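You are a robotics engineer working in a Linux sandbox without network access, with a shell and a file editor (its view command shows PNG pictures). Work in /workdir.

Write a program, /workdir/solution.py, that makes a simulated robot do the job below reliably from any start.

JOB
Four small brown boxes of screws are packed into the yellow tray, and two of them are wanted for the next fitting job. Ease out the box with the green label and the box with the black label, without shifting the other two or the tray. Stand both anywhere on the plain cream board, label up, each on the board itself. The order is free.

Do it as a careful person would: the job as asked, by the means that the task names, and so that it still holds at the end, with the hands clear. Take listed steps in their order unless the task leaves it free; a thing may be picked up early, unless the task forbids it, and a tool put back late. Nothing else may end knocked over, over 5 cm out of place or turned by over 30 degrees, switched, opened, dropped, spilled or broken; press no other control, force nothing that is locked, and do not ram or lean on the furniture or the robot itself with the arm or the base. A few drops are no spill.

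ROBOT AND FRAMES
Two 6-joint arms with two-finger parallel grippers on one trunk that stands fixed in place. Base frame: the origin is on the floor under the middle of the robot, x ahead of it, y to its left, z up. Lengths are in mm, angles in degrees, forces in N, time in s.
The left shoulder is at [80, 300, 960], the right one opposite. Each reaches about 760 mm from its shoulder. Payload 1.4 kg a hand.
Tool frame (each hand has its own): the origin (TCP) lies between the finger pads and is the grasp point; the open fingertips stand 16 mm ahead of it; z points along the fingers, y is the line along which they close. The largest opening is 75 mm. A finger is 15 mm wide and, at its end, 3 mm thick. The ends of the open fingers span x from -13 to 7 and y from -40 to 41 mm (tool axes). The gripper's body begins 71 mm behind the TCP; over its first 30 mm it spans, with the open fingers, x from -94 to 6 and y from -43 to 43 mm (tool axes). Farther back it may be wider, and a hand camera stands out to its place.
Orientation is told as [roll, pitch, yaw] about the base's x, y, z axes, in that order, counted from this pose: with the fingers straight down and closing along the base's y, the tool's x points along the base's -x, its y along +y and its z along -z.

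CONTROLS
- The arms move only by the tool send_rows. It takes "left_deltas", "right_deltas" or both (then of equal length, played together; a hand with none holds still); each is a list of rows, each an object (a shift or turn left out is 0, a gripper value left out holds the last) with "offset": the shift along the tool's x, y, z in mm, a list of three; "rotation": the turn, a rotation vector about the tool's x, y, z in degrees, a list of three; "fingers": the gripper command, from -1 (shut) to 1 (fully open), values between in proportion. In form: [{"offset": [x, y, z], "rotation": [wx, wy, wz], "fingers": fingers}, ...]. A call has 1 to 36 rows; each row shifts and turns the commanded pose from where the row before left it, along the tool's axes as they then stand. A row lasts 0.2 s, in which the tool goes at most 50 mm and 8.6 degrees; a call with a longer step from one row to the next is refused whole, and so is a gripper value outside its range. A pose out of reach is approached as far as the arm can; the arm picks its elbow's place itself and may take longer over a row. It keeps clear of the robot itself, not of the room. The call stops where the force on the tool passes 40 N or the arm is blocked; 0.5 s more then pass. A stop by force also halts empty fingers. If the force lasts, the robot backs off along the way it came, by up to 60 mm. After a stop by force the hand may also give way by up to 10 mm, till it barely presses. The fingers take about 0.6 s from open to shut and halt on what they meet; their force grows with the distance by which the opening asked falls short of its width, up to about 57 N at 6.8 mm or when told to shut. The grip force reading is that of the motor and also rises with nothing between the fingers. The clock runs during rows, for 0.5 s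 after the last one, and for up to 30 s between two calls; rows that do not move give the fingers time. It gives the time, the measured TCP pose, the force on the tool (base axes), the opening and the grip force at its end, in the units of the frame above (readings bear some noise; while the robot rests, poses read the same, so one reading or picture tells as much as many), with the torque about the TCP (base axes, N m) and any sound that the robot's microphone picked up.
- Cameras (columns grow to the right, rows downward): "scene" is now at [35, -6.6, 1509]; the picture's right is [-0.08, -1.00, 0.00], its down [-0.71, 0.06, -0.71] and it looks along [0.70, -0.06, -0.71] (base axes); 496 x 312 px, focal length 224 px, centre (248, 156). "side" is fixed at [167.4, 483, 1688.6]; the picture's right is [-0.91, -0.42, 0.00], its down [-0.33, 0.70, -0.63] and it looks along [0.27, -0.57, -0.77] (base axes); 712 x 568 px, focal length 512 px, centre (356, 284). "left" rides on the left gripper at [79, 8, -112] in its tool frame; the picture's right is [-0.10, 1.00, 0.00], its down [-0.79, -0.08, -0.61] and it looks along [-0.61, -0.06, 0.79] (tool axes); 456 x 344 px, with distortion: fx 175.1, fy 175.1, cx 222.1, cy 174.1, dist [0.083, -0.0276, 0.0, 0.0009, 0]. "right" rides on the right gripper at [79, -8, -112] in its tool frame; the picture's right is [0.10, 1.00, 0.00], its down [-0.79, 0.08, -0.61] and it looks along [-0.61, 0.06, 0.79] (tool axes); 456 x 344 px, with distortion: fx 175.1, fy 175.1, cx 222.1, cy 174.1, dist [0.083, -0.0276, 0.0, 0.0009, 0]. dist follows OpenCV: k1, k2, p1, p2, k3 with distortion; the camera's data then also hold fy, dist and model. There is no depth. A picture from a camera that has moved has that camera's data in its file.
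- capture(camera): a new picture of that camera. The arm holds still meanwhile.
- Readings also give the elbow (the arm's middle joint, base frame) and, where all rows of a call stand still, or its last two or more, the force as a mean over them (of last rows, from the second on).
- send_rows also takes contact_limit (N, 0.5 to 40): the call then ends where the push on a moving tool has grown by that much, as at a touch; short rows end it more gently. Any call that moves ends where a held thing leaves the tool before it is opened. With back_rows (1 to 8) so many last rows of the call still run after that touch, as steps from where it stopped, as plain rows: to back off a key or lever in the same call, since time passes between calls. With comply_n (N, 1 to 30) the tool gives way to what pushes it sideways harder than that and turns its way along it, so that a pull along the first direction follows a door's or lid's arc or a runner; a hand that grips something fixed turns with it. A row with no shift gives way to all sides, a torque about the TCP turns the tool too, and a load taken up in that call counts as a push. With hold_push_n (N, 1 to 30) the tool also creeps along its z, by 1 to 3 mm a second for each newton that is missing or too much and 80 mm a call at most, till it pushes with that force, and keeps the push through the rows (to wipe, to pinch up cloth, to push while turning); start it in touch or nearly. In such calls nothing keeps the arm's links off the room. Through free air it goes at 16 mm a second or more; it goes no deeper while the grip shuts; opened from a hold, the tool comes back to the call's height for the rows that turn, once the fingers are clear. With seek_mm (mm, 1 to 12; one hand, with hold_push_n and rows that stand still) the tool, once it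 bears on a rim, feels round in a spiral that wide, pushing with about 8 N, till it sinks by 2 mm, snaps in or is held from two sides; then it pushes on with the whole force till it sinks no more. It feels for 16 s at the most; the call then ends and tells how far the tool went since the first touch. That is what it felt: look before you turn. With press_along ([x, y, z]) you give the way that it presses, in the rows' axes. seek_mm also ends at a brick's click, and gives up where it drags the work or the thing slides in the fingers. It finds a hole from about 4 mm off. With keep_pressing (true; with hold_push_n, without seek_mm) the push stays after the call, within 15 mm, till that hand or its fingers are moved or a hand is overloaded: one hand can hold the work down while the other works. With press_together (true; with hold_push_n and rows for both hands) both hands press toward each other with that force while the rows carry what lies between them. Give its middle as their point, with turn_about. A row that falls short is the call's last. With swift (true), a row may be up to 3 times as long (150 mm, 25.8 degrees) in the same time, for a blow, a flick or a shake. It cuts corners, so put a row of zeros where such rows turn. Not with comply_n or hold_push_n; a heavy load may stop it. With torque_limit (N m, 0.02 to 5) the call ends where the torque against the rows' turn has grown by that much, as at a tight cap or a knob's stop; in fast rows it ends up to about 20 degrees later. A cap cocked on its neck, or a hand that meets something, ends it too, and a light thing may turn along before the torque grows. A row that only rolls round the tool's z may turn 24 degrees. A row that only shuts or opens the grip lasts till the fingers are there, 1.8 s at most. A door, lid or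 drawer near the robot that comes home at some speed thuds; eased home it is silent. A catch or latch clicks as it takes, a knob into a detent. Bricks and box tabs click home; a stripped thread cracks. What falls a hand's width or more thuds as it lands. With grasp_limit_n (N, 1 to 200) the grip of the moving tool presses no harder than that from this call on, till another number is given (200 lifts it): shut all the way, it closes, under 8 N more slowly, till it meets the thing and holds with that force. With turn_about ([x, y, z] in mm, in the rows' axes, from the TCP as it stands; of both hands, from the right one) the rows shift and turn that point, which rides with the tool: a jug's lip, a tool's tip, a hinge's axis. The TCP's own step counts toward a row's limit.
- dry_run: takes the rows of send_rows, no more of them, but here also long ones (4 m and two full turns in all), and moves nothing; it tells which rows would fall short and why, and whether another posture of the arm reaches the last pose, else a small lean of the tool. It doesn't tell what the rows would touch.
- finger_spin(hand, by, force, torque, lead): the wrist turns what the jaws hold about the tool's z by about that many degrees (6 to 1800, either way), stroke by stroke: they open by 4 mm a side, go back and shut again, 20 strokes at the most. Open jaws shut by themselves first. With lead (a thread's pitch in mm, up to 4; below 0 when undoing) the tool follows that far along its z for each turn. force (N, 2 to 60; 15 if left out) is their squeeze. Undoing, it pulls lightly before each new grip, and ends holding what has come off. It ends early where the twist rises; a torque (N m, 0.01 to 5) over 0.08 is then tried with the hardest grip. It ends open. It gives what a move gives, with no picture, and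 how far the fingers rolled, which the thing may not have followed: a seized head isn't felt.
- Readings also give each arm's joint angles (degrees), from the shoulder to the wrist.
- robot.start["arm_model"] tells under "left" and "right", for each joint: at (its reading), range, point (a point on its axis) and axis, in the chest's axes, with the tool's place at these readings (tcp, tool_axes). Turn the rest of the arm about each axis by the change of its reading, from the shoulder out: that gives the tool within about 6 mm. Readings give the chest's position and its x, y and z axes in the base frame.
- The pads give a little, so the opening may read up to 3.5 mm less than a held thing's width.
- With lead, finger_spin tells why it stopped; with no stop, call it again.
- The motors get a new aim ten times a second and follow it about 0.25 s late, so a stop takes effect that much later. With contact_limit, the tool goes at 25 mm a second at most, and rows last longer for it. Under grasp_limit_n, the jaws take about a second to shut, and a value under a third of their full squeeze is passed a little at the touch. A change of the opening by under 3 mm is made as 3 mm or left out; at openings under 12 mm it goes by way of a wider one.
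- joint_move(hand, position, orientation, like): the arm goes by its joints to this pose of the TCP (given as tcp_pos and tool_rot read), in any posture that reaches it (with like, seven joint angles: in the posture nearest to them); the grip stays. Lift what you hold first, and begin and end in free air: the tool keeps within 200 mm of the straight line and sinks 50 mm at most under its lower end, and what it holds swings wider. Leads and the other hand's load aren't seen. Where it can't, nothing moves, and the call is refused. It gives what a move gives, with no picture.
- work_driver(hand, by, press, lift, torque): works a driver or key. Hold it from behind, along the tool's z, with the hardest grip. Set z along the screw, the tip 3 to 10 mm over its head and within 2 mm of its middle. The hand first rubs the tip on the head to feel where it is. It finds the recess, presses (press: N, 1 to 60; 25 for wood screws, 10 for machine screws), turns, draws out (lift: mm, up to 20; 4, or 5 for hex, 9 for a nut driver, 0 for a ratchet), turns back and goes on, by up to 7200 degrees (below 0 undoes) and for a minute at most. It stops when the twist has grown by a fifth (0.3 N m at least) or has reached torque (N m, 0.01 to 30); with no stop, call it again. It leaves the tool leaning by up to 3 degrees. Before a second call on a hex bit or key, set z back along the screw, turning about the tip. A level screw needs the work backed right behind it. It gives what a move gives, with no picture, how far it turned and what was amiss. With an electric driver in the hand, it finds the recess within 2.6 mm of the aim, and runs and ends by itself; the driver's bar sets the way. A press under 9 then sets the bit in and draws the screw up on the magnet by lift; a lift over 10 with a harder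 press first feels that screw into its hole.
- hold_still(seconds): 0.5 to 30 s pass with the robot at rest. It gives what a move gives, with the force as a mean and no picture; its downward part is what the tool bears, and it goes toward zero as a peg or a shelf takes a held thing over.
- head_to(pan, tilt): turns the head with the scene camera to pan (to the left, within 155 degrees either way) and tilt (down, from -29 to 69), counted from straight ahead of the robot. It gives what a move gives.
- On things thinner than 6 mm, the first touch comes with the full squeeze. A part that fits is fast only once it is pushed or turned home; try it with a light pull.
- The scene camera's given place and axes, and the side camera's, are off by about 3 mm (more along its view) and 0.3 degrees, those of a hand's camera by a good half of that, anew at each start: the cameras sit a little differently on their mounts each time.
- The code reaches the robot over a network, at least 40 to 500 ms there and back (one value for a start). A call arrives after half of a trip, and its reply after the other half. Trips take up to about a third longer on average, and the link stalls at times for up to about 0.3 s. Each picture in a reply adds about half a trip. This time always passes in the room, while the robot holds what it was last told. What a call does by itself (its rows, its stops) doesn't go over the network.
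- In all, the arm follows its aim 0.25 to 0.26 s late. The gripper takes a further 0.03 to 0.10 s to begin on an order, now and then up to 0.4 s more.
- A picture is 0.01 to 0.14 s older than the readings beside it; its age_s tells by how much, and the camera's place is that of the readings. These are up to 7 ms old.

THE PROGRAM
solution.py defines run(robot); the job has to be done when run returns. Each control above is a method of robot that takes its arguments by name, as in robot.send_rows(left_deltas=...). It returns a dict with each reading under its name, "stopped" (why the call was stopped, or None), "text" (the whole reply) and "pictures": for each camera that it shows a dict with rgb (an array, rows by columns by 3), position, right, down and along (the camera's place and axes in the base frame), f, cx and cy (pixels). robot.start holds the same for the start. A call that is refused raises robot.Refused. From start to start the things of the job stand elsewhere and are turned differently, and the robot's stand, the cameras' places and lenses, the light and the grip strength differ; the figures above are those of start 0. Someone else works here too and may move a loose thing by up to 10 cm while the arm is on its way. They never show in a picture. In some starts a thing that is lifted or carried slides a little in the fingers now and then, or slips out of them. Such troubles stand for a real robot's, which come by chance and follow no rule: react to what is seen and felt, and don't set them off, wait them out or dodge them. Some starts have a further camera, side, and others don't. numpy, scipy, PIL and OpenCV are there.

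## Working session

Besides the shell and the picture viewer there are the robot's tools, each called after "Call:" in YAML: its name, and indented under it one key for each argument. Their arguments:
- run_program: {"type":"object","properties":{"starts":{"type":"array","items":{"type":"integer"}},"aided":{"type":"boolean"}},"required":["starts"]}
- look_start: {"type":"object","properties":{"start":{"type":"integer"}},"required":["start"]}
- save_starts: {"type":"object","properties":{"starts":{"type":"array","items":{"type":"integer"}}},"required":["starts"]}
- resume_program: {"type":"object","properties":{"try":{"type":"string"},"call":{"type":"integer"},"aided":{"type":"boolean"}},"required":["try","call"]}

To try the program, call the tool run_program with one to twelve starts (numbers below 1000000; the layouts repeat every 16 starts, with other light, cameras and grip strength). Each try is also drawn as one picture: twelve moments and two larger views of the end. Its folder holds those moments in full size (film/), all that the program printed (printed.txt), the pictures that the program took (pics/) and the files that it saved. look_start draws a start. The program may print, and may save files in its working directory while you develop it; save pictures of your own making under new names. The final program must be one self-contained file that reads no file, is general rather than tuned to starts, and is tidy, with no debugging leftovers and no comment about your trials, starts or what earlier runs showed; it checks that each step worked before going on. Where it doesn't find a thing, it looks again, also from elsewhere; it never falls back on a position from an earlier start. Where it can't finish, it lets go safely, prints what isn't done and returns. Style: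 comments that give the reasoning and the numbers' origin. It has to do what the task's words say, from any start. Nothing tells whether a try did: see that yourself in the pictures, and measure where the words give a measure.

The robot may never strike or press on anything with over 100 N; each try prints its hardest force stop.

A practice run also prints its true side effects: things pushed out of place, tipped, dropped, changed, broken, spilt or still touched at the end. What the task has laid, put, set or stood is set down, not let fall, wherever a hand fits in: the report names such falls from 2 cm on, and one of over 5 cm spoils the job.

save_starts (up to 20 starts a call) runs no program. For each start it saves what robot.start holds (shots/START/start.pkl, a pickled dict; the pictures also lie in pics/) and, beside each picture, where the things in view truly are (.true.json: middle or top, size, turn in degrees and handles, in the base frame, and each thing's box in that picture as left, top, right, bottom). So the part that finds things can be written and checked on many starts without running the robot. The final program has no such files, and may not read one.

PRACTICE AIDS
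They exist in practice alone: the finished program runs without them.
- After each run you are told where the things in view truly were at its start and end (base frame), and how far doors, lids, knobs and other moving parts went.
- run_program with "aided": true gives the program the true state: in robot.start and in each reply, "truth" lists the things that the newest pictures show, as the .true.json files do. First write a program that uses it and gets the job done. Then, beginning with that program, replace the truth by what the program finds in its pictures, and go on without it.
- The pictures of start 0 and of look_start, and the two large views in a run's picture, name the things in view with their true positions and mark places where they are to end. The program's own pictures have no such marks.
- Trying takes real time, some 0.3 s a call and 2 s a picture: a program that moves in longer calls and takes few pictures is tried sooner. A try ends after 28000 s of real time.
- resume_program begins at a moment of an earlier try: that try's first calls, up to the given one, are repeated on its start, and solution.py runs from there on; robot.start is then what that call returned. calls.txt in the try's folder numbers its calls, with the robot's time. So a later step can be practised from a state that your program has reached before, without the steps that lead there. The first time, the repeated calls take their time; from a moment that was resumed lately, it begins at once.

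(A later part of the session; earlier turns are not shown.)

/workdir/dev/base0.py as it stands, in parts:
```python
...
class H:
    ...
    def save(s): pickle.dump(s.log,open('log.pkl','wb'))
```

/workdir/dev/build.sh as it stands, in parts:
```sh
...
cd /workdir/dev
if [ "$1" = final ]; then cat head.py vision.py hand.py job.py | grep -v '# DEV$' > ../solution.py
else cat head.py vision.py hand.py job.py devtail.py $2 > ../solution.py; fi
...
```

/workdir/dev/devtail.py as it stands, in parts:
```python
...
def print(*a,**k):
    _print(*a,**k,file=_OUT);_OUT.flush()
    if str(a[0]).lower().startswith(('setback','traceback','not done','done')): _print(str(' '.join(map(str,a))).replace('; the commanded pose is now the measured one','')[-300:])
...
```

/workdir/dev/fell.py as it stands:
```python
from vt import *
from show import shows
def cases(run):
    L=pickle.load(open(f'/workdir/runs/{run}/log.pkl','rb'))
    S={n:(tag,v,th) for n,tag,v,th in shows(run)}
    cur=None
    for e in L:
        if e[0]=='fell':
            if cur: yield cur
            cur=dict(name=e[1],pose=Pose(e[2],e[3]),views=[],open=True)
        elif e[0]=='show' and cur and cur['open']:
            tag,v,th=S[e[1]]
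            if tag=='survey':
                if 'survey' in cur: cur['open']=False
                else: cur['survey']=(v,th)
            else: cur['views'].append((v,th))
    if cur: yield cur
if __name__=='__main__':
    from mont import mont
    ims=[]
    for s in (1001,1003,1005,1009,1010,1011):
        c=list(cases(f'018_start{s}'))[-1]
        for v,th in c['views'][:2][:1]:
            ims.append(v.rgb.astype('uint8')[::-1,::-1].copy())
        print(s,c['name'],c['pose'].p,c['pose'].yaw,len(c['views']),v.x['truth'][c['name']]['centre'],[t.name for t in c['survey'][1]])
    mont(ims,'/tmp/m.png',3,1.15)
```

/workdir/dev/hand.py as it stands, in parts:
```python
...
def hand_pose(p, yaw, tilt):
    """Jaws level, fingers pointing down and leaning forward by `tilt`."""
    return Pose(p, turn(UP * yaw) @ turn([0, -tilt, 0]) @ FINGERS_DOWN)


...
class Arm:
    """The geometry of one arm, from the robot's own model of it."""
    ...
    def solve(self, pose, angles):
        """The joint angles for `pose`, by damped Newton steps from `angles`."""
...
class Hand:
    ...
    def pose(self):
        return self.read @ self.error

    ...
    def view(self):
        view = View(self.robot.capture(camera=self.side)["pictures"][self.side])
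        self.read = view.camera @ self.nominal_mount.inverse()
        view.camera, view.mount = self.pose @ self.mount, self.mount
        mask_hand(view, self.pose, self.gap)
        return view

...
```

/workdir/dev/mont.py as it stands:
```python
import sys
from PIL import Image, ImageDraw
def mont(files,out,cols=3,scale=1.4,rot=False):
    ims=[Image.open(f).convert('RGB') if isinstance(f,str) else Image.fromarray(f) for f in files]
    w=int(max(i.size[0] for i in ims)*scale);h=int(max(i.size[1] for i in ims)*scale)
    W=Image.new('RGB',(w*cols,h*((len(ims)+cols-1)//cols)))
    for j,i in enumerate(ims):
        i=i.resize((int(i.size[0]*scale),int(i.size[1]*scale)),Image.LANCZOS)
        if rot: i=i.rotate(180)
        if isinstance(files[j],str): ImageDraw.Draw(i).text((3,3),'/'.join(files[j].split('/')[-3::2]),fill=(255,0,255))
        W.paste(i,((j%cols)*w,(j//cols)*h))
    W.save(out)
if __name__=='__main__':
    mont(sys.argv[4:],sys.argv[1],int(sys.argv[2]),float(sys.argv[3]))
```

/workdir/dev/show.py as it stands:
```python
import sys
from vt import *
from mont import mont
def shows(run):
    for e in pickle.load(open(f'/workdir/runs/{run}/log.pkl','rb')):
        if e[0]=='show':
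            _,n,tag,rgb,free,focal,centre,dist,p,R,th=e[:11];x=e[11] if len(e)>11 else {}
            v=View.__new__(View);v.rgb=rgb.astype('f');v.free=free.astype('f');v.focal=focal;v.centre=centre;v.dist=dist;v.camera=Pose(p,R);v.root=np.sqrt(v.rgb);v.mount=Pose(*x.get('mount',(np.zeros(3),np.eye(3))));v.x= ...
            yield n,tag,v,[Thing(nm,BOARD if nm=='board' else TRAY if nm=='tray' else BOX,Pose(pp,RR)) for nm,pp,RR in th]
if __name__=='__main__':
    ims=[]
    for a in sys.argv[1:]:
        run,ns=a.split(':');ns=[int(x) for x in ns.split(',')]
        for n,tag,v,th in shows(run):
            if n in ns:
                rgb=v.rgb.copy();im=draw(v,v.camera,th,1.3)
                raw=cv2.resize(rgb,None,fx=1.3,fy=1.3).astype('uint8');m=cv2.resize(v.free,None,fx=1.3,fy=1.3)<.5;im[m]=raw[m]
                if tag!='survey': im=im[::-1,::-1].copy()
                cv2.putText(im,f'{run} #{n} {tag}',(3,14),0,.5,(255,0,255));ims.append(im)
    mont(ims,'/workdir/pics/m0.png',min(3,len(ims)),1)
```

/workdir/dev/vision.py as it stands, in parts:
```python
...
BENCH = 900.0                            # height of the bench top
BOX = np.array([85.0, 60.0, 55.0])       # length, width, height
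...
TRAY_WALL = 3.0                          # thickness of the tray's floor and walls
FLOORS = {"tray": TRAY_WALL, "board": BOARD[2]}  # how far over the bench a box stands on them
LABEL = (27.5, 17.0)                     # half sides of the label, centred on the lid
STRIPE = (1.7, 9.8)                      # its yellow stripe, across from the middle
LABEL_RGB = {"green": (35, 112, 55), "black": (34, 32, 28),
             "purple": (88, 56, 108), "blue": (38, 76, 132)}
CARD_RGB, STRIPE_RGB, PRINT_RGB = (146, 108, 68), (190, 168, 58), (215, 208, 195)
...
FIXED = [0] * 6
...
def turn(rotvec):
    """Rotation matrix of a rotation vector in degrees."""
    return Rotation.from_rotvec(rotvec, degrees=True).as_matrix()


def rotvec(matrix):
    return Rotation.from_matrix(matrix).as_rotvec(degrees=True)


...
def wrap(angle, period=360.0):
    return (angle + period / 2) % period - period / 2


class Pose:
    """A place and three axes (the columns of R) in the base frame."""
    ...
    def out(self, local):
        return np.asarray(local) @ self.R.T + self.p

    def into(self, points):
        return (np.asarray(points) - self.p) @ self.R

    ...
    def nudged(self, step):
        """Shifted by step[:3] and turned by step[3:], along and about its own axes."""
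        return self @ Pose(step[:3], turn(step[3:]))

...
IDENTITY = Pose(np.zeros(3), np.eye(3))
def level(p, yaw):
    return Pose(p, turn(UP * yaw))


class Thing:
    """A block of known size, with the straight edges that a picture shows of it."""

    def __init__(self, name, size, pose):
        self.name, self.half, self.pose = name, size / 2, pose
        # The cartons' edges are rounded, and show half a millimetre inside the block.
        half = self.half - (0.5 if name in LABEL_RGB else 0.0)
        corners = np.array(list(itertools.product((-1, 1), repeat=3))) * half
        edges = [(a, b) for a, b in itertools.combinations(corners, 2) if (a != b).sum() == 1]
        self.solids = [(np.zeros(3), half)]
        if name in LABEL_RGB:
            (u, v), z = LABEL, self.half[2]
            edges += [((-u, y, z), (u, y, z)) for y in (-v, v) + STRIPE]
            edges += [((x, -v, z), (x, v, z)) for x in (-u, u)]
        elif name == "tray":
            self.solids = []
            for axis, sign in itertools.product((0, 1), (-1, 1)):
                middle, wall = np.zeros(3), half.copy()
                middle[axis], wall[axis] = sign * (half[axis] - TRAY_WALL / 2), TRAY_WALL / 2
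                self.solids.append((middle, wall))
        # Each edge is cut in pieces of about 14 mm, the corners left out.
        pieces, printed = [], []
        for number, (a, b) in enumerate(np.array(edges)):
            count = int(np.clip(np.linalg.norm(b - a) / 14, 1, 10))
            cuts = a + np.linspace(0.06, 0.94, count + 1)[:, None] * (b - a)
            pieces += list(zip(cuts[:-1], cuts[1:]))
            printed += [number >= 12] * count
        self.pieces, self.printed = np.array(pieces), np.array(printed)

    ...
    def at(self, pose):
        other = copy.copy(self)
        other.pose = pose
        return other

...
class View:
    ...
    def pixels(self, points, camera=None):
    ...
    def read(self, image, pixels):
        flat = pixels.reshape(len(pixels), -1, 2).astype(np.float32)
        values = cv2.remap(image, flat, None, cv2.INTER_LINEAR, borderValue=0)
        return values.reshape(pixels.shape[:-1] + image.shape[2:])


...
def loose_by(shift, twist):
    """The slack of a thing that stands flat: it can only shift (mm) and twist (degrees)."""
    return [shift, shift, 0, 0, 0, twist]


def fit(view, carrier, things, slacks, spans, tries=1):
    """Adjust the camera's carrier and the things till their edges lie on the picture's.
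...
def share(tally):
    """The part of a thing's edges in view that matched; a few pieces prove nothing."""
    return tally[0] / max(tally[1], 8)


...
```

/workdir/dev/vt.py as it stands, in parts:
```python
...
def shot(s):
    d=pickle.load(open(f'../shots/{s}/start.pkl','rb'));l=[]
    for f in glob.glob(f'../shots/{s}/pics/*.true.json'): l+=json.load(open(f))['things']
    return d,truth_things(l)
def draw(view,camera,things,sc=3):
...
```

View /tmp/m.png

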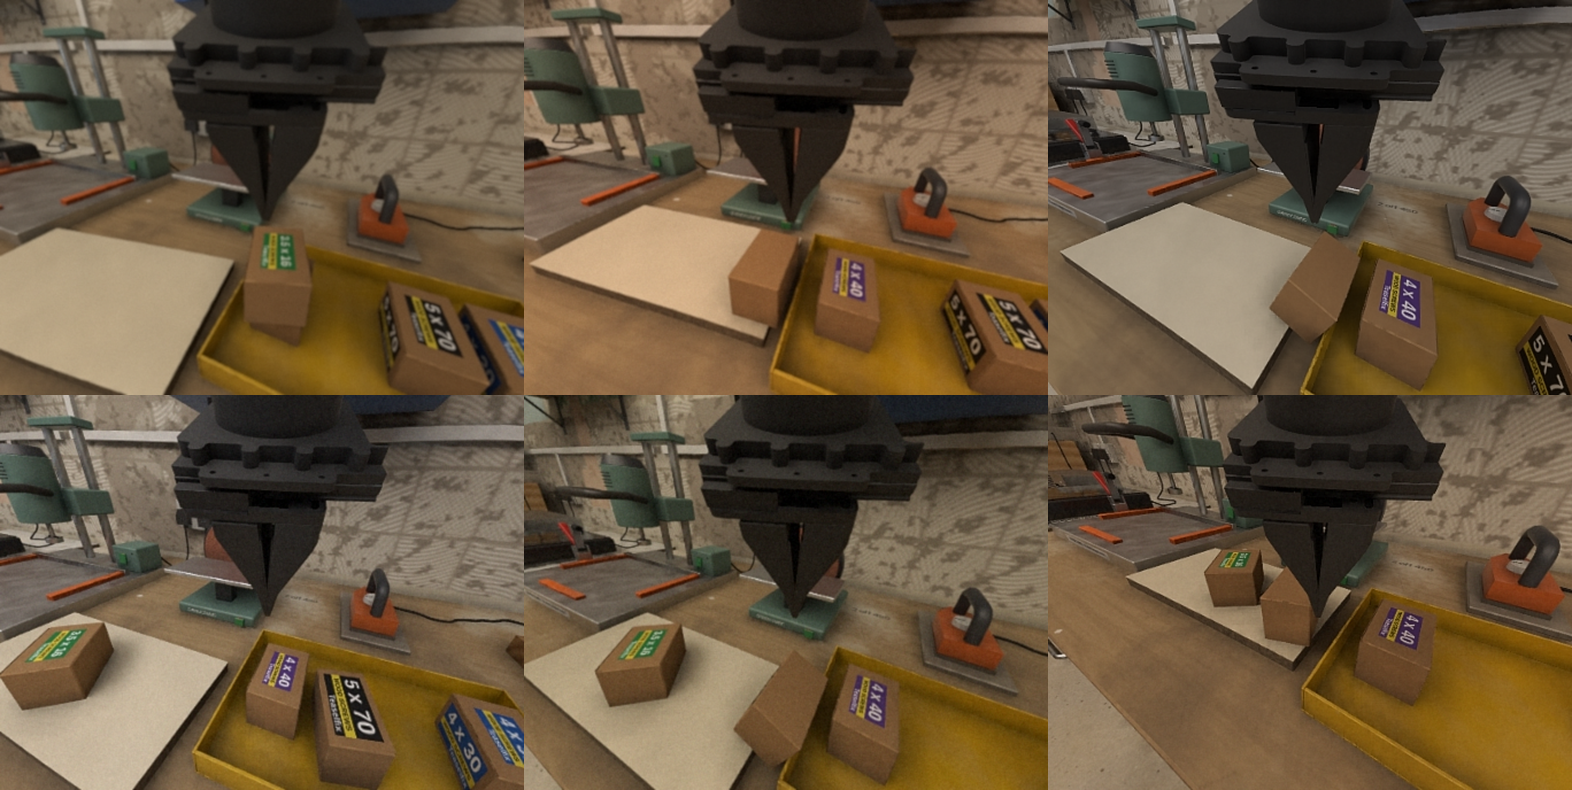

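```bash
cd /workdir/dev; cat > t25.py <<'EOF'
from fell import *
from PIL import Image
c=list(cases('018_start1009'))[-1]
ims=[]
for v,th in c['views'][:2]:
    t=v.x['truth']['black']
    b=Thing('x',BOX[[0,2,1]],level(t['centre'],t['yaw']+180))
    v.camera=v.camera
    _,(b,),tally=fit(v,v.carrier,[b],[FIXED,[5,5,2,1,1,3]],[10,8,5,3,2,2],tries=5)
    print(b.pose.p,b.pose.yaw,tally)
    u,w=np.meshgrid(np.arange(-35,35,.125),np.arange(-50,50,.125))
    pts=b.pose.out(np.stack([w,u,np.full_like(u,30)],-1))
    im=v.read(v.rgb,v.pixels(pts)).astype('uint8')
    for k in range(0,800,80): im[k,:20]=255
    for k in range(40,560,80): im[:20,k]=255
    ims.append(im)
    lum=im.astype(float)
    row=lum[330:470].mean(0); col=lum[:,130:160].mean(1)
    g=np.linalg.norm(gaussian_filter1d(np.sqrt(row),6,axis=0,order=1),axis=1)
    print('across',[(round(i/8-35,1),round(g[i],2)) for i in range(1,len(g)-1) if g[i]>g[i-1] and g[i]>=g[i+1] and g[i]>.05])
    col=lum[:,120:440].mean(1)
    g=np.linalg.norm(gaussian_filter1d(np.sqrt(col),6,axis=0,order=1),axis=1)
    print('along',[(round(i/8-50,1),round(g[i],2)) for i in range(1,len(g)-1) if g[i]>g[i-1] and g[i]>=g[i+1] and g[i]>.05])
Image.fromarray(np.hstack(ims)).resize((700,500)).save('/tmp/m.png')
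EOF
python3 t25.py
```

```text
[ 467.6 -224.7  933.5] 11.999922071682661 [[23.7 25.2]]
across [(-28.0, np.float64(0.12)), (-20.8, np.float64(0.37)), (-17.4, np.float64(0.19)), (-12.8, np.float64(0.15)), (-6.5, np.float64(0.07)), (-1.9, np.float64(0.32)), (1.9, np.float64(0.54)), (4.6, np.float64(0.17)), (9.4, np.float64(0.2)), (11.9, np.float64(0.37)), (14.4, np.float64(0.25)), (19.0, np.float64(0.21)), (21.2, np.float64(0.19)), (28.0, np.float64(0.18)), (33.9, np.float64(0.1))]
along [(-42.6, np.float64(0.11)), (-32.8, np.float64(0.23)), (-27.2, np.float64(0.18)), (-23.9, np.float64(0.09)), (-21.1, np.float64(0.1)), (-17.6, np.float64(0.21)), (-15.0, np.float64(0.09)), (-11.9, np.float64(0.09)), (-8.5, np.float64(0.15)), (-0.6, np.float64(0.05)), (3.2, np.float64(0.16)), (6.0, np.float64(0.13)), (11.9, np.float64(0.13)), (19.1, np.float64(0.19)), (23.0, np.float64(0.06)), (25.6, np.float64(0.05)), (28.8, np.float64(0.15)), (33.9, np.float64(0.15)), (41.8, np.float64(0.08))]
[ 458.7 -226.6  935.2] 12.852285064752918 [[15.3 16.8]]
across [(-27.8, np.float64(0.13)), (-20.8, np.float64(0.4)), (-16.9, np.float64(0.5)), (-14.0, np.float64(0.27)), (-2.1, np.float64(0.23)), (1.9, np.float64(0.62)), (4.2, np.float64(0.22)), (9.4, np.float64(0.23)), (11.8, np.float64(0.55)), (14.2, np.float64(0.48)), (19.1, np.float64(0.34)), (21.0, np.float64(0.2)), (27.6, np.float64(0.16)), (33.2, np.float64(0.07))]
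along [(-47.6, np.float64(0.21)), (-28.9, np.float64(0.53)), (-23.5, np.float64(0.22)), (-18.0, np.float64(0.2)), (-15.4, np.float64(0.08)), (-14.1, np.float64(0.07)), (-12.0, np.float64(0.17)), (-8.5, np.float64(0.3)), (-6.2, np.float64(0.13)), (-2.4, np.float64(0.12)), (0.9, np.float64(0.19)), (4.2, np.float64(0.06)), (5.9, np.float64(0.07)), (7.9, np.float64(0.06)), (12.2, np.float64(0.16)), (14.9, np.float64(0.15)), (19.8, np.float64(0.13)), (27.9, np.float64(0.21)), (34.2, np.float64(0.06)), (37.2, np.float64(0.19)), (42.5, np.float64(0.21)), (48.9, np.float64(0.06))]
```

View /tmp/m.png

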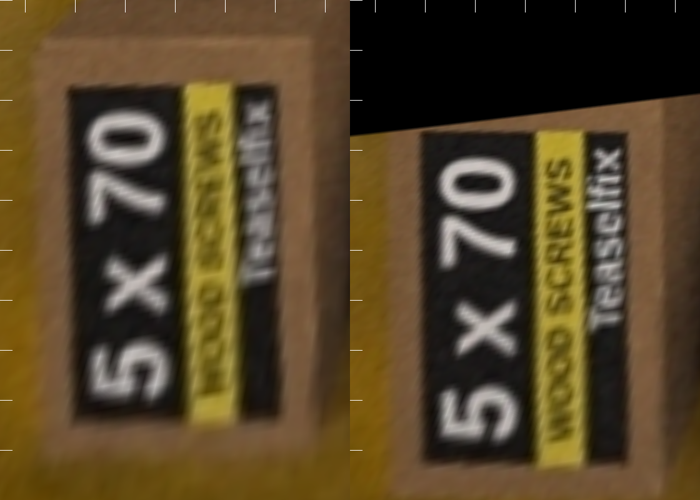

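```bash
cd /workdir/dev; python3 - <<'EOF'
s=open('vision.py').read()
s=s.replace('''STRIPE = (1.7, 9.8)                      # its yellow stripe, across from the middle
''','''STRIPE = (1.7, 9.8)                      # its yellow stripe, across from the middle
SIDE_LABEL = 1.22                        # the long side at +y bears the same label, this much larger
''')
s=s.replace('''    """A block of known size, with the straight edges that a picture shows of it."""

    def __init__(self, name, size, pose):
        self.name, self.half, self.pose = name, size / 2, pose
''','''    """A block of known size, with the straight edges that a picture shows of it.

    Its z axis is the one nearest to upright. For a box on its side, `lid` is the sign of
    the y at which the lid then lies.
    """

    def __init__(self, name, size, pose, lid=0):
        self.name, self.half, self.pose, self.lid = name, size[[0, 2, 1] if lid else ...] / 2, pose, lid
''')
s=s.replace('''        if name in LABEL_RGB:
            (u, v), z = LABEL, self.half[2]
            edges += [((-u, y, z), (u, y, z)) for y in (-v, v) + STRIPE]
''','''        if name in LABEL_RGB and lid <= 0:
            u, v, *stripe = np.array(LABEL + STRIPE) * (SIDE_LABEL if lid else 1)
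            z = self.half[2]
            edges += [((-u, y, z), (u, y, z)) for y in (-v, v, *stripe)]
''')
open('vision.py','w').write(s)
EOF
cat > t26.py <<'EOF'
import sys
from fell import *
def score(t): return t[0]-0.5*(t[1]-t[0])
def brute(view,name,near,others):
    boxes=[o for o in others if o.name in LABEL_RGB]
    free=lambda p: all(np.abs(o.pose.into(p)/BOX).max()>0.85 for o in boxes)
    out=[]
    for lid in (0,1,-1):
        T=Thing(name,BOX,IDENTITY,lid)
        for across,h,roll,tw in itertools.product(range(-110,91,20),(32,50,68,85),(-25,0,25),(0,-15)):
            g=level([*near.out([-12,across,0])[:2],BENCH+h],near.yaw+tw).nudged(np.array([0,0,0,roll,0,0]))
            if not free(g.p): continue
            _,(b,),(t,)=fit(view,view.carrier,[T.at(g)],[FIXED,[15,12,10,12,3,10]],[16,12,8,5,3,2])
            if free(b.pose.p): out.append((score(t),t,b))
    return sorted(out,key=lambda o:-o[0])
for s in sys.argv[1:]:
  for c in cases(f'018_start{s}'):
    v,th=c['views'][0];tr=v.x['truth'][c['name']]
    t0=time.time();r=brute(v,c['name'],c['pose'],th)
    print(s,c['name'],'truth',tr['centre'],round(wrap(tr['yaw']+180)),tr['tilt'],'near',c['pose'].p,f'{time.time()-t0:.0f}s',len(r))
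    shown=[]
    for sc,t,b in r:
        k=[x for x in shown if x[0].lid==b.lid and np.abs(np.r_[x[0].pose.p-b.pose.p,rotvec(x[0].pose.R.T@b.pose.R)]).max()<7]
        if k: k[0][1]+=1
        else: shown.append([b,1,sc,t])
    for b,n,sc,t in shown[:4]: print(f'    {sc:.1f} {t} x{n} lid {b.lid}',b.pose.p-tr['centre'],Rotation.from_matrix(b.pose.R).as_euler('xyz',degrees=True),flush=True)
EOF
(python3 t26.py 1000 1001 1002 1003 1004 > /tmp/a.txt & python3 t26.py 1005 1006 1007 1008 1009 1010 1011 > /tmp/b.txt; wait); cat /tmp/a.txt /tmp/b.txt
```

```text
1000 green truth [532.0, -220.0, 930.0] 0 0 near [ 531.4 -171.4  985.5] 4s 338
    33.9 [34.4 35.2] x3 lid 0 [ 0.2 -2.3  1.9] [ 0.3 -0.3  0. ]
    23.9 [29.6 41. ] x1 lid -1 [-16.6   0.5  38.4] [ 0.1  3.9 -0.4]
    23.7 [26.9 33.2] x1 lid 0 [-19.   -3.4  40.2] [-2.2  7.1 -2.2]
    23.0 [28.5 39.5] x1 lid 0 [  1.7 -41.   51.6] [19.1 -2.8  9.6]
1001 green truth [459.0, -141.0, 985.0] 17 0 near [ 465.5 -126.7  985.5] 6s 445
    26.5 [27.3 29. ] x4 lid 0 [ 3.2  1.2 -0.8] [ 0.1 -0.1 16.6]
    13.3 [14.7 17.6] x1 lid 1 [-2.  -1.1  9.8] [-2.  -4.8 16.7]
    11.9 [18.1 30.4] x1 lid -1 [-3.4  1.2 10.7] [ 3.4 -4.8 17.4]
    11.5 [20.8 39.3] x2 lid -1 [-3.8 -9.2 -3.3] [-4.1  1.8 -1.2]
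1005 green truth [516.0, -65.0, 946.0] 0 65 near [519.9 -54.8 962.5] 6s 573
    22.5 [22.8 23.6] x8 lid 1 [-1.9  0.8  1.4] [25.5 -0.8  0.4]
    22.4 [22.8 23.6] x1 lid 0 [-1.8  0.9  1.1] [-64.4  -0.9   0.4]
    20.1 [21.8 25.1] x5 lid 1 [-2.9 -6.9  0.8] [ 8.3 -0.8 -0.1]
    16.6 [25.  41.6] x1 lid -1 [ 25.2 -73.7  48.6] [-16.5  -2.6   1.3]
1006 green truth [482.0, 50.0, 945.0] -5 0 near [497.1  76.8 962.5] 7s 674
    14.7 [20.2 31.3] x1 lid -1 [2.1 4.8 5.5] [-10.1   3.6  -1.6]
    12.6 [18.2 29.4] x1 lid 0 [ 36.8 -35.6  39.1] [ 3.1  2.  42.4]
    12.0 [17.3 28.1] x1 lid 0 [ 18.3  30.8 -21. ] [19.3  5.5  0.3]
    11.8 [19.3 34.3] x1 lid -1 [ 56.2 -58.8  40.4] [22.   8.1  5.2]
1007 green truth [536.0, -220.0, 930.0] 0 0 near [ 542.9 -222.6  985.5] 3s 279
    25.4 [28.4 34.5] x1 lid 0 [-16.6   2.6  32.8] [ 1.9 -4.1  1.8]
    23.7 [31.1 46.1] x1 lid -1 [  -2.  -113.7   51.3] [23.2 -1.5  1.7]
    20.4 [26.2 37.8] x1 lid 0 [-11.5 -12.2  25.6] [-25.5   3.4   0.7]
    20.0 [26.3 38.8] x1 lid -1 [  1.8 -21.3  -2.4] [-12.6  -2.9  -5.9]
1008 green truth [514.0, -3.0, 945.0] 7 0 near [522.9   0.  945.5] 8s 737
    25.9 [26.4 27.4] x6 lid 0 [  6.3 -32.6   0.3] [ 0.9 -0.3  9.1]
    18.1 [21.  26.7] x5 lid -1 [ -4.2 -36.1  19.2] [-0.9  3.5  7.4]
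    18.0 [21.5 28.6] x1 lid 0 [ -0.4 -35.9  11. ] [-4.2 -3.1  5.5]
    17.6 [24.7 38.8] x1 lid -1 [ 16.7 -62.1  -7.1] [-8.2 -2.3  0.7]
1009 black truth [459.0, -227.0, 933.0] 12 90 near [ 472.4 -127.6  985.5] 5s 491
    30.3 [33.6 40.2] x2 lid -1 [ 30.3 -10.9  -6.5] [-28.6   1.8  11.3]
    24.8 [30.3 41.3] x2 lid -1 [22.2 17.4 24.4] [35.3 -5.8 16.7]
    24.1 [29.  38.9] x1 lid -1 [ 29.4   2.6 -19.6] [ 0.9  2.9 11.2]
    23.6 [27.6 35.5] x2 lid 0 [25.8 21.3 -5.3] [ 0.8 -2.5  0.2]
1010 black truth [439.0, -15.0, 945.0] 0 64 near [458.1 -14.  985.5] 6s 561
    25.1 [25.4 25.9] x9 lid 1 [ 2.6 -4.8  3. ] [25.7  0.3 -0.3]
    22.0 [23.2 25.8] x1 lid 0 [ 3.3 -4.5  1.8] [-63.6   0.1  -0.2]
    17.0 [20.2 26.6] x8 lid 1 [  0.4 -13.    5.3] [ 8.7  0.2 -0.4]
    16.3 [24.9 42. ] x9 lid -1 [ 2.5 -4.9  3.3] [25.6  0.3 -0.4]
1011 black truth [566.0, -26.0, 948.0] 18 90 near [615.4 -35.1 962.5] 5s 486
    13.1 [14.4 16.9] x2 lid 0 [ 54.5 -58.2 -19.7] [9.6 1.4 3.3]
    10.2 [10.7 11.9] x1 lid 1 [ 66.2 -59.6  22.7] [-4.5  0.5 10.7]
    10.2 [10.7 11.9] x1 lid -1 [ 66.2 -59.6  22.7] [-4.5  0.5 10.7]
    10.1 [11.4 14.1] x2 lid -1 [ 54.5 -40.5 -14.9] [18.7  3.3  1.7]Traceback (most recent call last):
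  File "/workdir/dev/t26.py", line 18, in <module>
    v,th=c['views'][0];tr=v.x['truth'][c['name']]
         ~~~~~~~~~~^^^
IndexError: list index out of range
```

```bash
cd /workdir/dev; for s in 1002 1004 1006 1008; do echo == $s; awk '/dropped at|left the tool/{f=1} f' ../runs/018_start$s/dev.txt | grep -v "slab\|survey" | sed -n 1,11p | cut -c1-175; done; python3 - <<'EOF'
from fell import *
from mont import mont
ims=[]
for s in (1006,1007,1008):
    c=list(cases(f'018_start{s}'))[-1]
    v,th=c['views'][0]
    ims.append(draw(v,v.camera,th,1.15)[::-1,::-1].copy())
mont(ims,'/tmp/m.png',3,1)
EOF
```

```text
== 1002
Setback: dropped at 117
[22] t=44.5 r 8 rows [427.5, -25.1, 1123.8] [9.2, -58.3, 8.3] F [2.9, 1.2, 0.7] gap 0.0 1.8 
[23] t=48.4 r 16 rows [252.9, -469.4, 1039.5] [-0.1, -14.7, -35.1] F [-3.1, 4.4, -4.7] gap 0.0 1.4 
[26] t=58.4 r 17 rows [437.5, -66.2, 1087.7] [3.0, -26.4, 6.4] F [-8.1, -5.8, -7.2] gap 0.0 1.3 
Setback: a pose is out of the arm's reach
[27] t=62.1 r 15 rows [253.6, -472.7, 1043.1] [-0.8, -15.0, -34.4] F [-1.8, 2.8, -3.7] gap 0.0 1.7 
[35] t=87.6 l 12 rows [377.8, 150.2, 1050.9] [0.0, -14.8, 0.0] F [-4.3, 3.9, -5.4] gap 0.0 39.2 
 #15 far err [-3.3 -3.2  0.5] [-0.1 -2.3  0. ] step [-3.3 -3.2  0.5 -0.1 -2.3  0. ] tray:0.76/32 board:1.00/48 blue:0.91/6 green:0.42/23 black:0.87/26
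[37] t=92.2 l 12 rows [250.2, 474.7, 1038.3] [0.0, -12.6, 35.1] F [0.5, -1.0, 0.2] gap 0.0 39.1 
[38] t=99.3 r 12 rows [380.1, -153.4, 1048.7] [-0.9, -14.4, 0.5] F [-5.9, -4.0, -5.3] gap 0.0 1.2 
 #17 far err [-1.9 -3.  -0.9] [-0.7  1.3  3.8] step [-1.9 -3.  -0.9 -0.7  1.3  3.8] tray:0.84/43 board:1.00/28 black:1.00/10 green:0.11/5 blue:0.98/28
== 1004
[19] t=34.0 r 8 rows [535.8, -224.3, 1030.3] [1.6, -41.8, -0.8] F [-0.2, -0.4, -0.3] gap 22.8 0.1 STOP stopped in row 8 (right hand): the held thing left the tool; the command
   TRUTH green [531.0, -222.0, 930.0] -180 0
Setback: stopped in row 8 (right hand): the held thing left the tool; the commanded pose is now the measured one
[20] t=36.2 r 8 rows [456.3, -223.8, 1099.8] [1.7, -41.6, -0.5] F [3.5, -0.4, 0.1] gap 0.0 0.0 
[21] t=39.0 r 11 rows [248.6, -471.2, 1037.9] [-0.1, -14.5, -34.9] F [-1.5, 3.1, -3.3] gap 0.0 0.0 
[24] t=48.8 r 12 rows [477.6, -230.7, 1087.5] [0.9, -22.9, -1.3] F [2.8, -0.3, 3.4] gap 0.0 0.1 
Setback: a pose is out of the arm's reach
[25] t=51.6 r 11 rows [251.2, -468.8, 1039.2] [-1.0, -15.3, -34.4] F [1.3, 1.1, 1.2] gap 0.0 0.0 
  plan green (42, 25, 16, 26)
[28] t=62.2 r 11 rows [482.5, -229.3, 1028.0] [-0.7, -25.9, 0.8] F [1.0, -0.3, -0.9] gap 0.0 0.1 
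  register ['purple', 'green', 'black'] [-23.5  -3.5  -3.7   1.    0.7  -0.7] 2.4
== 1006
Setback: dropped at 196
[25] t=50.4 r 8 rows [422.0, 31.2, 1105.9] [-3.0, -58.5, 33.6] F [3.3, 2.9, 1.8] gap 0.0 14.0 
[26] t=54.5 r 17 rows [251.4, -470.5, 1039.5] [0.1, -15.0, -35.3] F [-1.1, 3.2, -2.5] gap 0.0 14.6 
[29] t=66.1 r 18 rows [422.2, 22.1, 1080.9] [-1.5, -31.5, 32.2] F [-2.7, -3.6, -1.0] gap 0.0 14.1 
 #12 far err [-1.  -4.4 -3.5] [-0.4  3.8 -1.9] step [ 1.4 -5.1  9.   0.1 -0.2 -1.5] tray:1.00/24 board:0.78/45 purple:0.76/29 black:0.88/9
[31] t=69.5 r 4 rows [432.1, 19.9, 1079.5] [-1.6, -32.3, 32.4] F [3.4, 4.1, 1.5] gap 0.0 14.6 
 #13 far err [-1.6 -2.9 -3.8] [-0.5  4.1 -1.5] step [ 0.6 -3.6  8.8  0.1  0.2 -1. ] tray:1.00/20 board:0.80/46 purple:0.75/30 black:0.89/6
[33] t=72.6 r 4 rows [434.7, 17.6, 1082.3] [0.6, -32.5, 32.0] F [-1.2, -0.3, 0.0] gap 0.0 14.4 
 #14 far err [-2.3 -3.3 -3.3] [-0.4  4.2 -1.4] step [ 0.1 -4.4  9.3  0.2  0.2 -1.1] tray:0.97/20 board:0.89/45 purple:0.70/31 black:1.00/5
[35] t=78.5 r 17 rows [250.2, -469.3, 1039.4] [0.0, -14.8, -35.1] F [-2.6, 2.7, -3.5] gap 0.0 13.5 
Not done: the box with the green label was not seen standing on the board.
== 1008
Setback: dropped at 219
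[23] t=45.1 r 8 rows [436.8, -25.4, 1081.8] [0.3, -50.4, 18.0] F [5.3, 3.9, 3.1] gap 0.0 43.9 
[24] t=49.0 r 16 rows [247.8, -471.6, 1039.2] [-0.3, -14.8, -35.1] F [0.7, 1.1, -0.7] gap 0.0 43.6 
[27] t=59.7 r 16 rows [466.0, -19.0, 1048.8] [-0.1, -28.4, 17.9] F [1.6, -0.1, 0.8] gap 0.0 44.1 
   TRUTH green [517.0, -40.0, 945.0] -172 0
   TRUTH green [514.0, -3.0, 945.0] -173 0
 #11 far err [ 6.4 -7.1 -8.1] [-1.5  3.2  0. ] step [ 5.5 -6.  -3.  -1.2  1.8  0.1] tray:0.65/26 board:0.84/59 purple:0.91/47
[29] t=62.6 r 3 rows [474.8, -24.7, 1032.5] [-0.8, -26.5, 18.5] F [-4.8, -1.6, -1.7] gap 0.0 43.7 
   TRUTH green [511.0, 42.0, 945.0] -173 0
 #12 far err [ 5.  -4.9 -4.2] [-1.   2.6  0.2] step [ 4.2 -3.7  0.9 -0.7  1.2  0.3] tray:0.69/28 board:0.97/61 purple:0.92/50
[31] t=65.4 r 3 rows [480.4, -26.9, 1031.0] [2.3, -26.1, 17.7] F [-3.8, -1.1, -1.4] gap 0.0 43.9 
```

View /tmp/m.png

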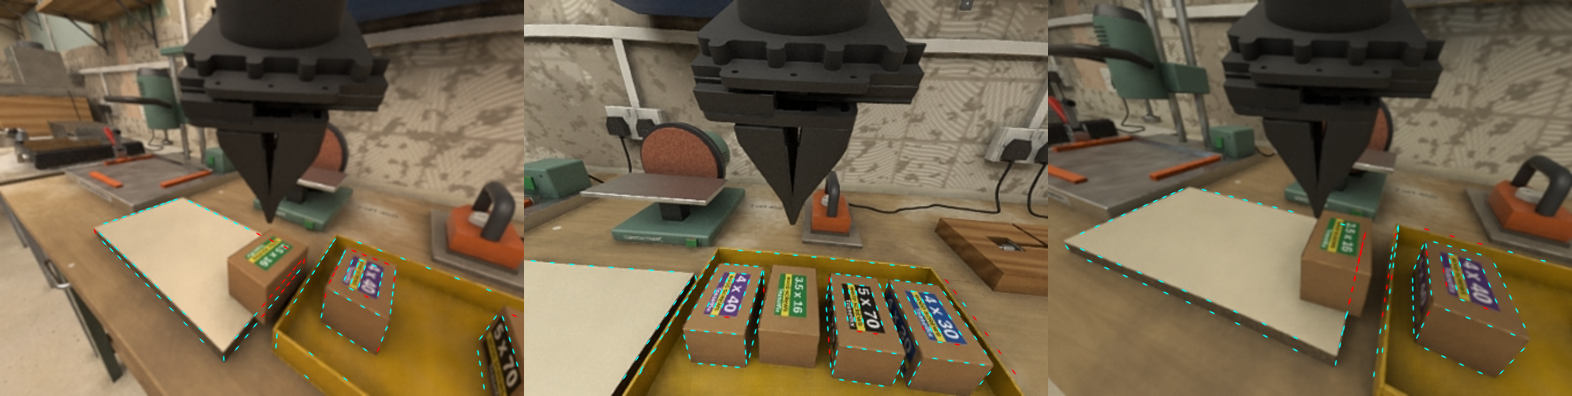

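```bash
cd /workdir/dev; cat > t27.py <<'EOF'
import sys
from fell import *
def score(t): return t[0]-0.5*(t[1]-t[0])
def brute(view,name,near,others):
    boxes=[o for o in others if o.name in LABEL_RGB]
    free=lambda p: all(np.abs(o.pose.into(p)/BOX).max()>0.85 for o in boxes)
    out=[]
    for lid in (0,1,-1):
        T=Thing(name,BOX,IDENTITY,lid)
        rests=[(f+T.half[2],0) for f in (2,18,58)]+[(46,25),(46,-25),(66,30),(66,-30)]
        for along,across,(h,roll),tw in itertools.product((-35,-15,5),range(-108,85,12),rests,(0,-15)):
            g=level([*near.out([along,across,0])[:2],BENCH+h],near.yaw+tw).nudged(np.array([0,0,0,roll,0,0]))
            if not free(g.p): continue
            _,(b,),(t,)=fit(view,view.carrier,[T.at(g)],[FIXED,[12,8,6,10,3,10] if roll else loose_by(12,10)],[10,7,5,3,2])
            if free(b.pose.p): out.append((score(t),t,b))
    n=len(out)
    out=sorted(out,key=lambda o:-o[0])[:40]
    res=[]
    for _,_,b in out:
        _,th,t=fit(view,view.carrier,[b]+others,[FIXED,[3,3,3,3,2,3]]+[FIXED]*len(others),[3,2,2])
        res.append((score(t[0]),t[0],th[0]))
    return sorted(res,key=lambda o:-o[0]),n
for s in sys.argv[1:]:
  for c in cases(f'018_start{s}'):
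    if not c['views']: continue
    v,th=c['views'][0];tr=v.x['truth'][c['name']]
    t0=time.time();r,n=brute(v,c['name'],c['pose'],th)
    print(s,c['name'],'truth',tr['centre'],round(wrap(tr['yaw']+180)),tr['tilt'],'near',c['pose'].p,f'{time.time()-t0:.0f}s',n)
    shown=[]
    for sc,t,b in r:
        k=[x for x in shown if x[0].lid==b.lid and np.abs(np.r_[x[0].pose.p-b.pose.p,rotvec(x[0].pose.R.T@b.pose.R)]).max()<7]
        if k: k[0][1]+=1
        else: shown.append([b,1,sc,t])
    for b,n,sc,t in shown[:3]: print(f'    {sc:.1f} {t} x{n} lid {b.lid}',b.pose.p-tr['centre'],Rotation.from_matrix(b.pose.R).as_euler('xyz',degrees=True),flush=True)
EOF
(python3 t27.py 1000 1001 1003 1005 1006 > /tmp/a.txt & python3 t27.py 1007 1008 1009 1010 1011 > /tmp/b.txt; wait); cat /tmp/a.txt /tmp/b.txt
cat > /tmp/k.py <<'EOF'
from vt import *
exec(open('hand.py').read())
d,T=shot(1000);A=Arm(d,'right');a0=np.array(d['right_joint angles'])[A.used]
for x in (400,425,480,540):
    row=[]
    for z,lean in ((1038,27),(1055,27),(1055,32),(1093,27),(1093,38)):
        a=a0
        for _ in range(3): a=A.solve(hand_pose([x,-297,z],0,lean),a)
        row.append(round(a[3]))
    print(x,row)
EOF
PYTHONPATH=. python3 /tmp/k.py
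```

```text
1000 green truth [532.0, -220.0, 930.0] 0 0 near [ 531.4 -171.4  985.5] 9s 875
    33.8 [34.3 35.2] x1 lid 0 [ 0.7 -2.4  1.2] [ 0.4 -0.3  0. ]
    24.6 [28.8 37.1] x1 lid 0 [-7.2 -1.8 16. ] [-0.6 -2.2  0.1]
    23.8 [33.  51.3] x1 lid -1 [-29.5 -45.5  60.4] [ 1.2  0.  -0.6]
1001 green truth [459.0, -141.0, 985.0] 17 0 near [ 465.5 -126.7  985.5] 11s 1152
    25.2 [26.3 28.4] x1 lid 0 [2.3 1.2 0.6] [ 0.3 -0.3 16.6]
    14.5 [20.2 31.5] x2 lid -1 [-7.2 -1.6  6.3] [ 1.1  2.2 15.8]
    14.0 [20.1 32.4] x1 lid 0 [-10.4  -1.   -1.7] [ 4.1  1.1 13.1]
1003 green truth [514.0, -53.0, 948.0] 1 90 near [533.5 -72.1 985.5] 13s 1323
    19.7 [20.3 21.5] x12 lid 1 [ 3.  -3.   0.3] [-0.1 -0.7  1.1]
    17.2 [18.8 21.9] x3 lid 1 [-1.4 -8.4  7.8] [-5.  -2.  -0.9]
    15.8 [22.5 36. ] x1 lid -1 [-11.4 -72.2  38.1] [-0.4  0.7  2.4]
1005 green truth [516.0, -65.0, 946.0] 0 65 near [519.9 -54.8 962.5] 13s 1456
    22.4 [22.8 23.6] x11 lid 1 [-1.9  0.9  1.3] [25.5 -0.8  0.4]
    17.9 [20.  24.2] x4 lid 1 [-4.4 -2.   7.5] [25.8 11.3  6.4]
    16.0 [24.8 42.4] x1 lid 0 [-30.5 -15.1  28. ] [25.6  8.4  5.1]
1006 green truth [482.0, 50.0, 945.0] -5 0 near [497.1  76.8 962.5] 16s 1760
    30.2 [30.4 30.9] x1 lid 0 [1.9 4.6 4.1] [-0.8 -0.9 -4.7]
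    13.4 [17.8 26.7] x1 lid -1 [ 13.3 -10.5 -13.3] [ 0.3  0.8 20.7]
    13.2 [18.3 28.4] x2 lid 0 [  7.5 -24.  -16.3] [-0.2 -0.2 33.3]
1007 green truth [536.0, -220.0, 930.0] 0 0 near [ 542.9 -222.6  985.5] 7s 673
    26.0 [27.4 30.4] x2 lid 0 [-0.5 -1.6  0.4] [ 0.4 -0.3  0.9]
    22.4 [30.4 46.4] x1 lid -1 [-27.4  55.5  58.2] [ 0.3  0.9 -0.8]
    20.5 [24.2 31.6] x1 lid 0 [-5.7 -2.9 11.1] [-1.7 -1.3 -1.6]
1008 green truth [514.0, -3.0, 945.0] 7 0 near [522.9   0.  945.5] 17s 1991
    25.9 [26.4 27.4] x3 lid 0 [  6.3 -32.7   0.3] [ 0.8 -0.3  9. ]
    15.9 [20.3 29.2] x2 lid 0 [-18.9 -43.7  41.2] [ 0.7 -0.2 10.9]
    13.8 [22.4 39.5] x1 lid -1 [ 22.1 -69.1  24.3] [-32.3  -2.8  14.7]
1009 black truth [459.0, -227.0, 933.0] 12 90 near [ 472.4 -127.6  985.5] 11s 1160
    38.4 [39.8 42.6] x2 lid -1 [1.6 3.6 8. ] [-0.4  1.9 11.7]
    30.6 [33.4 39. ] x2 lid 0 [3.8 3.2 8.4] [-7.4  0.7  8.7]
    27.9 [32.7 42.3] x1 lid -1 [17.8  1.3 20. ] [-29.    1.5  11.5]
1010 black truth [439.0, -15.0, 945.0] 0 64 near [458.1 -14.  985.5] 12s 1418
    22.7 [23.8 25.8] x6 lid 1 [ 3.  -4.7  2.1] [26.1  0.3 -0.3]
    18.4 [21.1 26.6] x2 lid 1 [-5.  -7.4  9.8] [24.3  3.6  1.9]
    15.7 [23.1 37.8] x1 lid 0 [ 15.4 -78.2  40.4] [ 0.8  1.5 -0.3]
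1011 black truth [566.0, -26.0, 948.0] 18 90 near [615.4 -35.1 962.5] 14s 1528
    12.6 [16.4 23.9] x1 lid 0 [ 51.4 -96.2  37.1] [ 1.1  0.4 29.8]
    10.5 [12.5 16.5] x2 lid -1 [ 27.5 -57.5 -16. ] [ 0.8 -0.9 11.6]
    9.6 [14.4 24.1] x1 lid -1 [  67.  -101.8   39.7] [-2.5  0.9 21.4]Traceback (most recent call last):
  File "/tmp/k.py", line 1, in <module>
    from vt import *
  File "/workdir/dev/vt.py", line 1, in <module>
    from vision import *
  File "/workdir/dev/vision.py", line 4, in <module>
    import cv2
ModuleNotFoundError: No module named 'cv2'
```

```bash
cd /workdir/dev; cp /tmp/k.py t28.py; python3 t28.py
python3 - <<'EOF'
s=open('vision.py').read()
s+='''

def find_fallen(view, name, near, known, guesses):
    """The box that fell from above `near`, however it lies among the `known` things, or None.

    No label need show, so its edges are tried at every place within the 110 mm that it can roll.
    """
    boxes = [thing for thing in known if thing.name in LABEL_RGB]
    guesses = [(box, 0) for box in guesses]
    for lid in (0, 1, -1):
        box = Thing(name, BOX, near, lid)
        # Flat on the tray, the board or a box; or aslant from the rim to the board or to a box.
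        rests = [(floor + box.half[2], 0) for floor in (*FLOORS.values(), TRAY_WALL + BOX[2])]
        rests += [(46, 25), (46, -25), (66, 30), (66, -30)]
        for along, across, twist, (height, roll) in itertools.product(
                (-20, 0, 20), range(-108, 109, 12), (0, -near.yaw), rests):
            p = [*near.out([along, across, 0])[:2], BENCH + height]
            guesses.append((box.at(level(p, near.yaw + twist) @ Pose(np.zeros(3), turn([roll, 0, 0]))), roll))

    def best_fits(guesses, around, spans):
        fits = []
        for box, roll in guesses:
            # One that overlaps another box would only borrow that one's edges.
            if all(np.abs(other.pose.into(box.pose.p) / BOX).max() > 0.85 for other in boxes):
                slacks = [FIXED, [12, 8, 6, 10, 3, 10] if roll else loose_by(12, 10)] + [FIXED] * len(around)
                _, (box, *_), (tally, *_) = fit(view, view.carrier, [box] + around, slacks, spans)
                fits.append((tally, box, roll))
        return sorted(fits, key=lambda f: f[0][1] - 3 * f[0][0])

    # The box alone is quick; then the best are judged with what may hide parts of them.
    fits = best_fits([f[1:] for f in best_fits(guesses, [], [14, 11, 8, 5, 3, 2])[:60]], known, [3, 2, 2])
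    dev_fits(fits)  # DEV
    # The true pose matches nine tenths of its edges; a wrong one seldom over four fifths.
    return fits[0][1] if fits and share(fits[0][0]) > 0.8 else None
'''
open('vision.py','w').write(s)
EOF
cat > t29.py <<'EOF'
import sys
from fell import *
import vision as V
HS=[6,6,6,1.7,1.7,1.7]
def rep(fits):
    shown=[]
    for t,b,_ in fits:
        k=[x for x in shown if x[0].lid==b.lid and np.abs(np.r_[x[0].pose.p-b.pose.p,rotvec(x[0].pose.R.T@b.pose.R)]).max()<7]
        if k: k[0][1]+=1
        else: shown.append([b,1,t])
    for b,n,t in shown[:2]: print(f'    {1.5*t[0]-.5*t[1]:.1f} {t} x{n} lid {b.lid}',b.pose.p-tr['centre'],Rotation.from_matrix(b.pose.R).as_euler('xyz',degrees=True),flush=True)
V.dev_fits=rep
for s in sys.argv[1:]:
  for c in cases(f'018_start{s}'):
    if not c['views']: continue
    v,th=c['views'][0];tr=v.x['truth'][c['name']]
    good=v.carrier;read=Pose(*v.x['read'])
    pose,_,_=fit(v,read,th,[HS]+[FIXED]*len(th),[22,16,12,8,6,4,3],16)
    pose,th,t=fit(v,pose,th,[HS]+[loose_by(2,1.4)]*len(th),[5,4,3,2,2])
    v.camera=pose@v.mount
    near=c['pose'].nudged(np.array([-15.,0,0,0,0,0]))
    print(s,c['name'],'truth',tr['centre'],round(wrap(tr['yaw']+180)),tr['tilt'],'reg',pose.p-good.p,round(share(t.sum(0)),2))
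    t0=time.time();r=V.find_fallen(v,c['name'],near,th,[]);print('    ',bool(r),f'{time.time()-t0:.0f}s')
EOF
(python3 t29.py 1000 1001 1003 1005 1006 > /tmp/a.txt & python3 t29.py 1007 1008 1009 1010 1011 > /tmp/b.txt; wait); cat /tmp/a.txt /tmp/b.txt
```

```text
400 [60, 64, 58, 74, 58]
425 [61, 65, 58, 74, 58]
480 [64, 68, 60, 80, 59]
540 [73, 81, 67, 161, 66]
1000 green truth [532.0, -220.0, 930.0] 0 0 reg [ 0.6 -0.3  0.3] 0.93
    32.7 [33.5 35.1] x6 lid 0 [ 1.1 -2.7  0.5] [ 0.   0.  -0.1]
    21.9 [27. 37.] x1 lid 0 [-10.3  -1.   13.9] [-29.8   2.7   0.3]
     True 13s
1001 green truth [459.0, -141.0, 985.0] 17 0 reg [ 0.2 -0.1 -0. ] 0.78
    24.8 [26.3 29.1] x4 lid 0 [2.4 1.  0.5] [ 0.   0.  16.4]
    11.0 [15.4 24.2] x1 lid 0 [18.   5.6  0.5] [ 0.   0.  16.9]
     True 15s
1003 green truth [514.0, -53.0, 948.0] 1 90 reg [0.3 0.  0.6] 0.92
    19.7 [20.3 21.5] x16 lid 1 [ 2.8 -3.1  0.7] [-0.1 -0.5  1. ]
    18.7 [19.9 22.5] x5 lid 1 [ -5.7 -13.2  16. ] [-7.4 -3.2 -2.6]
     True 18s
1005 green truth [516.0, -65.0, 946.0] 0 65 reg [ 0.1 -0.1  0.1] 0.88
    22.4 [22.8 23.6] x14 lid 1 [-1.8  0.7  1.3] [25.5 -0.8  0.3]
    22.4 [22.8 23.6] x2 lid 0 [-1.7  0.8  1.2] [-64.5  -0.8   0.3]
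     True 20s
1006 green truth [482.0, 50.0, 945.0] -5 0 reg [-0.8  0.8 -3.9] 0.85
    26.2 [27.7 30.7] x4 lid 0 [3.4 6.5 0.5] [ 0.   0.  -4.5]
    17.4 [20.5 26.7] x5 lid 0 [10.9 15.9 -8.7] [ 6.4 -1.3 -4.7]
     True 21s
1007 green truth [536.0, -220.0, 930.0] 0 0 reg [ 0.5  0.  -0.1] 0.92
    27.1 [28.2 30.4] x2 lid 0 [-0.5 -1.7  0.5] [0.  0.  0.8]
    21.4 [30.3 48. ] x2 lid -1 [-31.1  55.6  58. ] [ 0.   0.  -0.2]
     True 9s
1008 green truth [514.0, -3.0, 945.0] 7 0 reg [ 0.1 -0.1 -0. ] 0.83
    25.0 [25.8 27.5] x7 lid 0 [  6.  -33.1   0.5] [0.  0.  8.5]
    17.6 [23.7 35.9] x3 lid 0 [ -4.5 -48.   22.1] [-27.9   0.7   0.6]
     True 24s
1009 black truth [459.0, -227.0, 933.0] 12 90 reg [ 1.2 -0.1  0.4] 0.96
    36.0 [38.2 42.4] x1 lid -1 [9.  2.3 0. ] [ 0.   0.  12.2]
    32.5 [35.2 40.7] x2 lid 0 [ 1.8  7.9 12.5] [ 0.  0. 12.]
     True 16s
1010 black truth [439.0, -15.0, 945.0] 0 64 reg [ 0.3 -0.1  0.1] 0.87
    23.4 [24.2 25.8] x13 lid 1 [ 2.9 -4.8  2.5] [25.9  0.3 -0.3]
    22.7 [23.8 25.8] x1 lid 0 [ 3.1 -4.7  2.1] [-63.9   0.3  -0.3]
     True 19s
1011 black truth [566.0, -26.0, 948.0] 18 90 reg [ 0.3 -0.  -0. ] 0.94
    9.6 [9.6 9.6] x10 lid 1 [ 1.2 -3.2  0. ] [ 0.   0.  18.5]
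    9.6 [15.3 26.7] x1 lid -1 [ 92.9 -95.1  -3.8] [17.4 -7.8  5.3]
     True 17s
```

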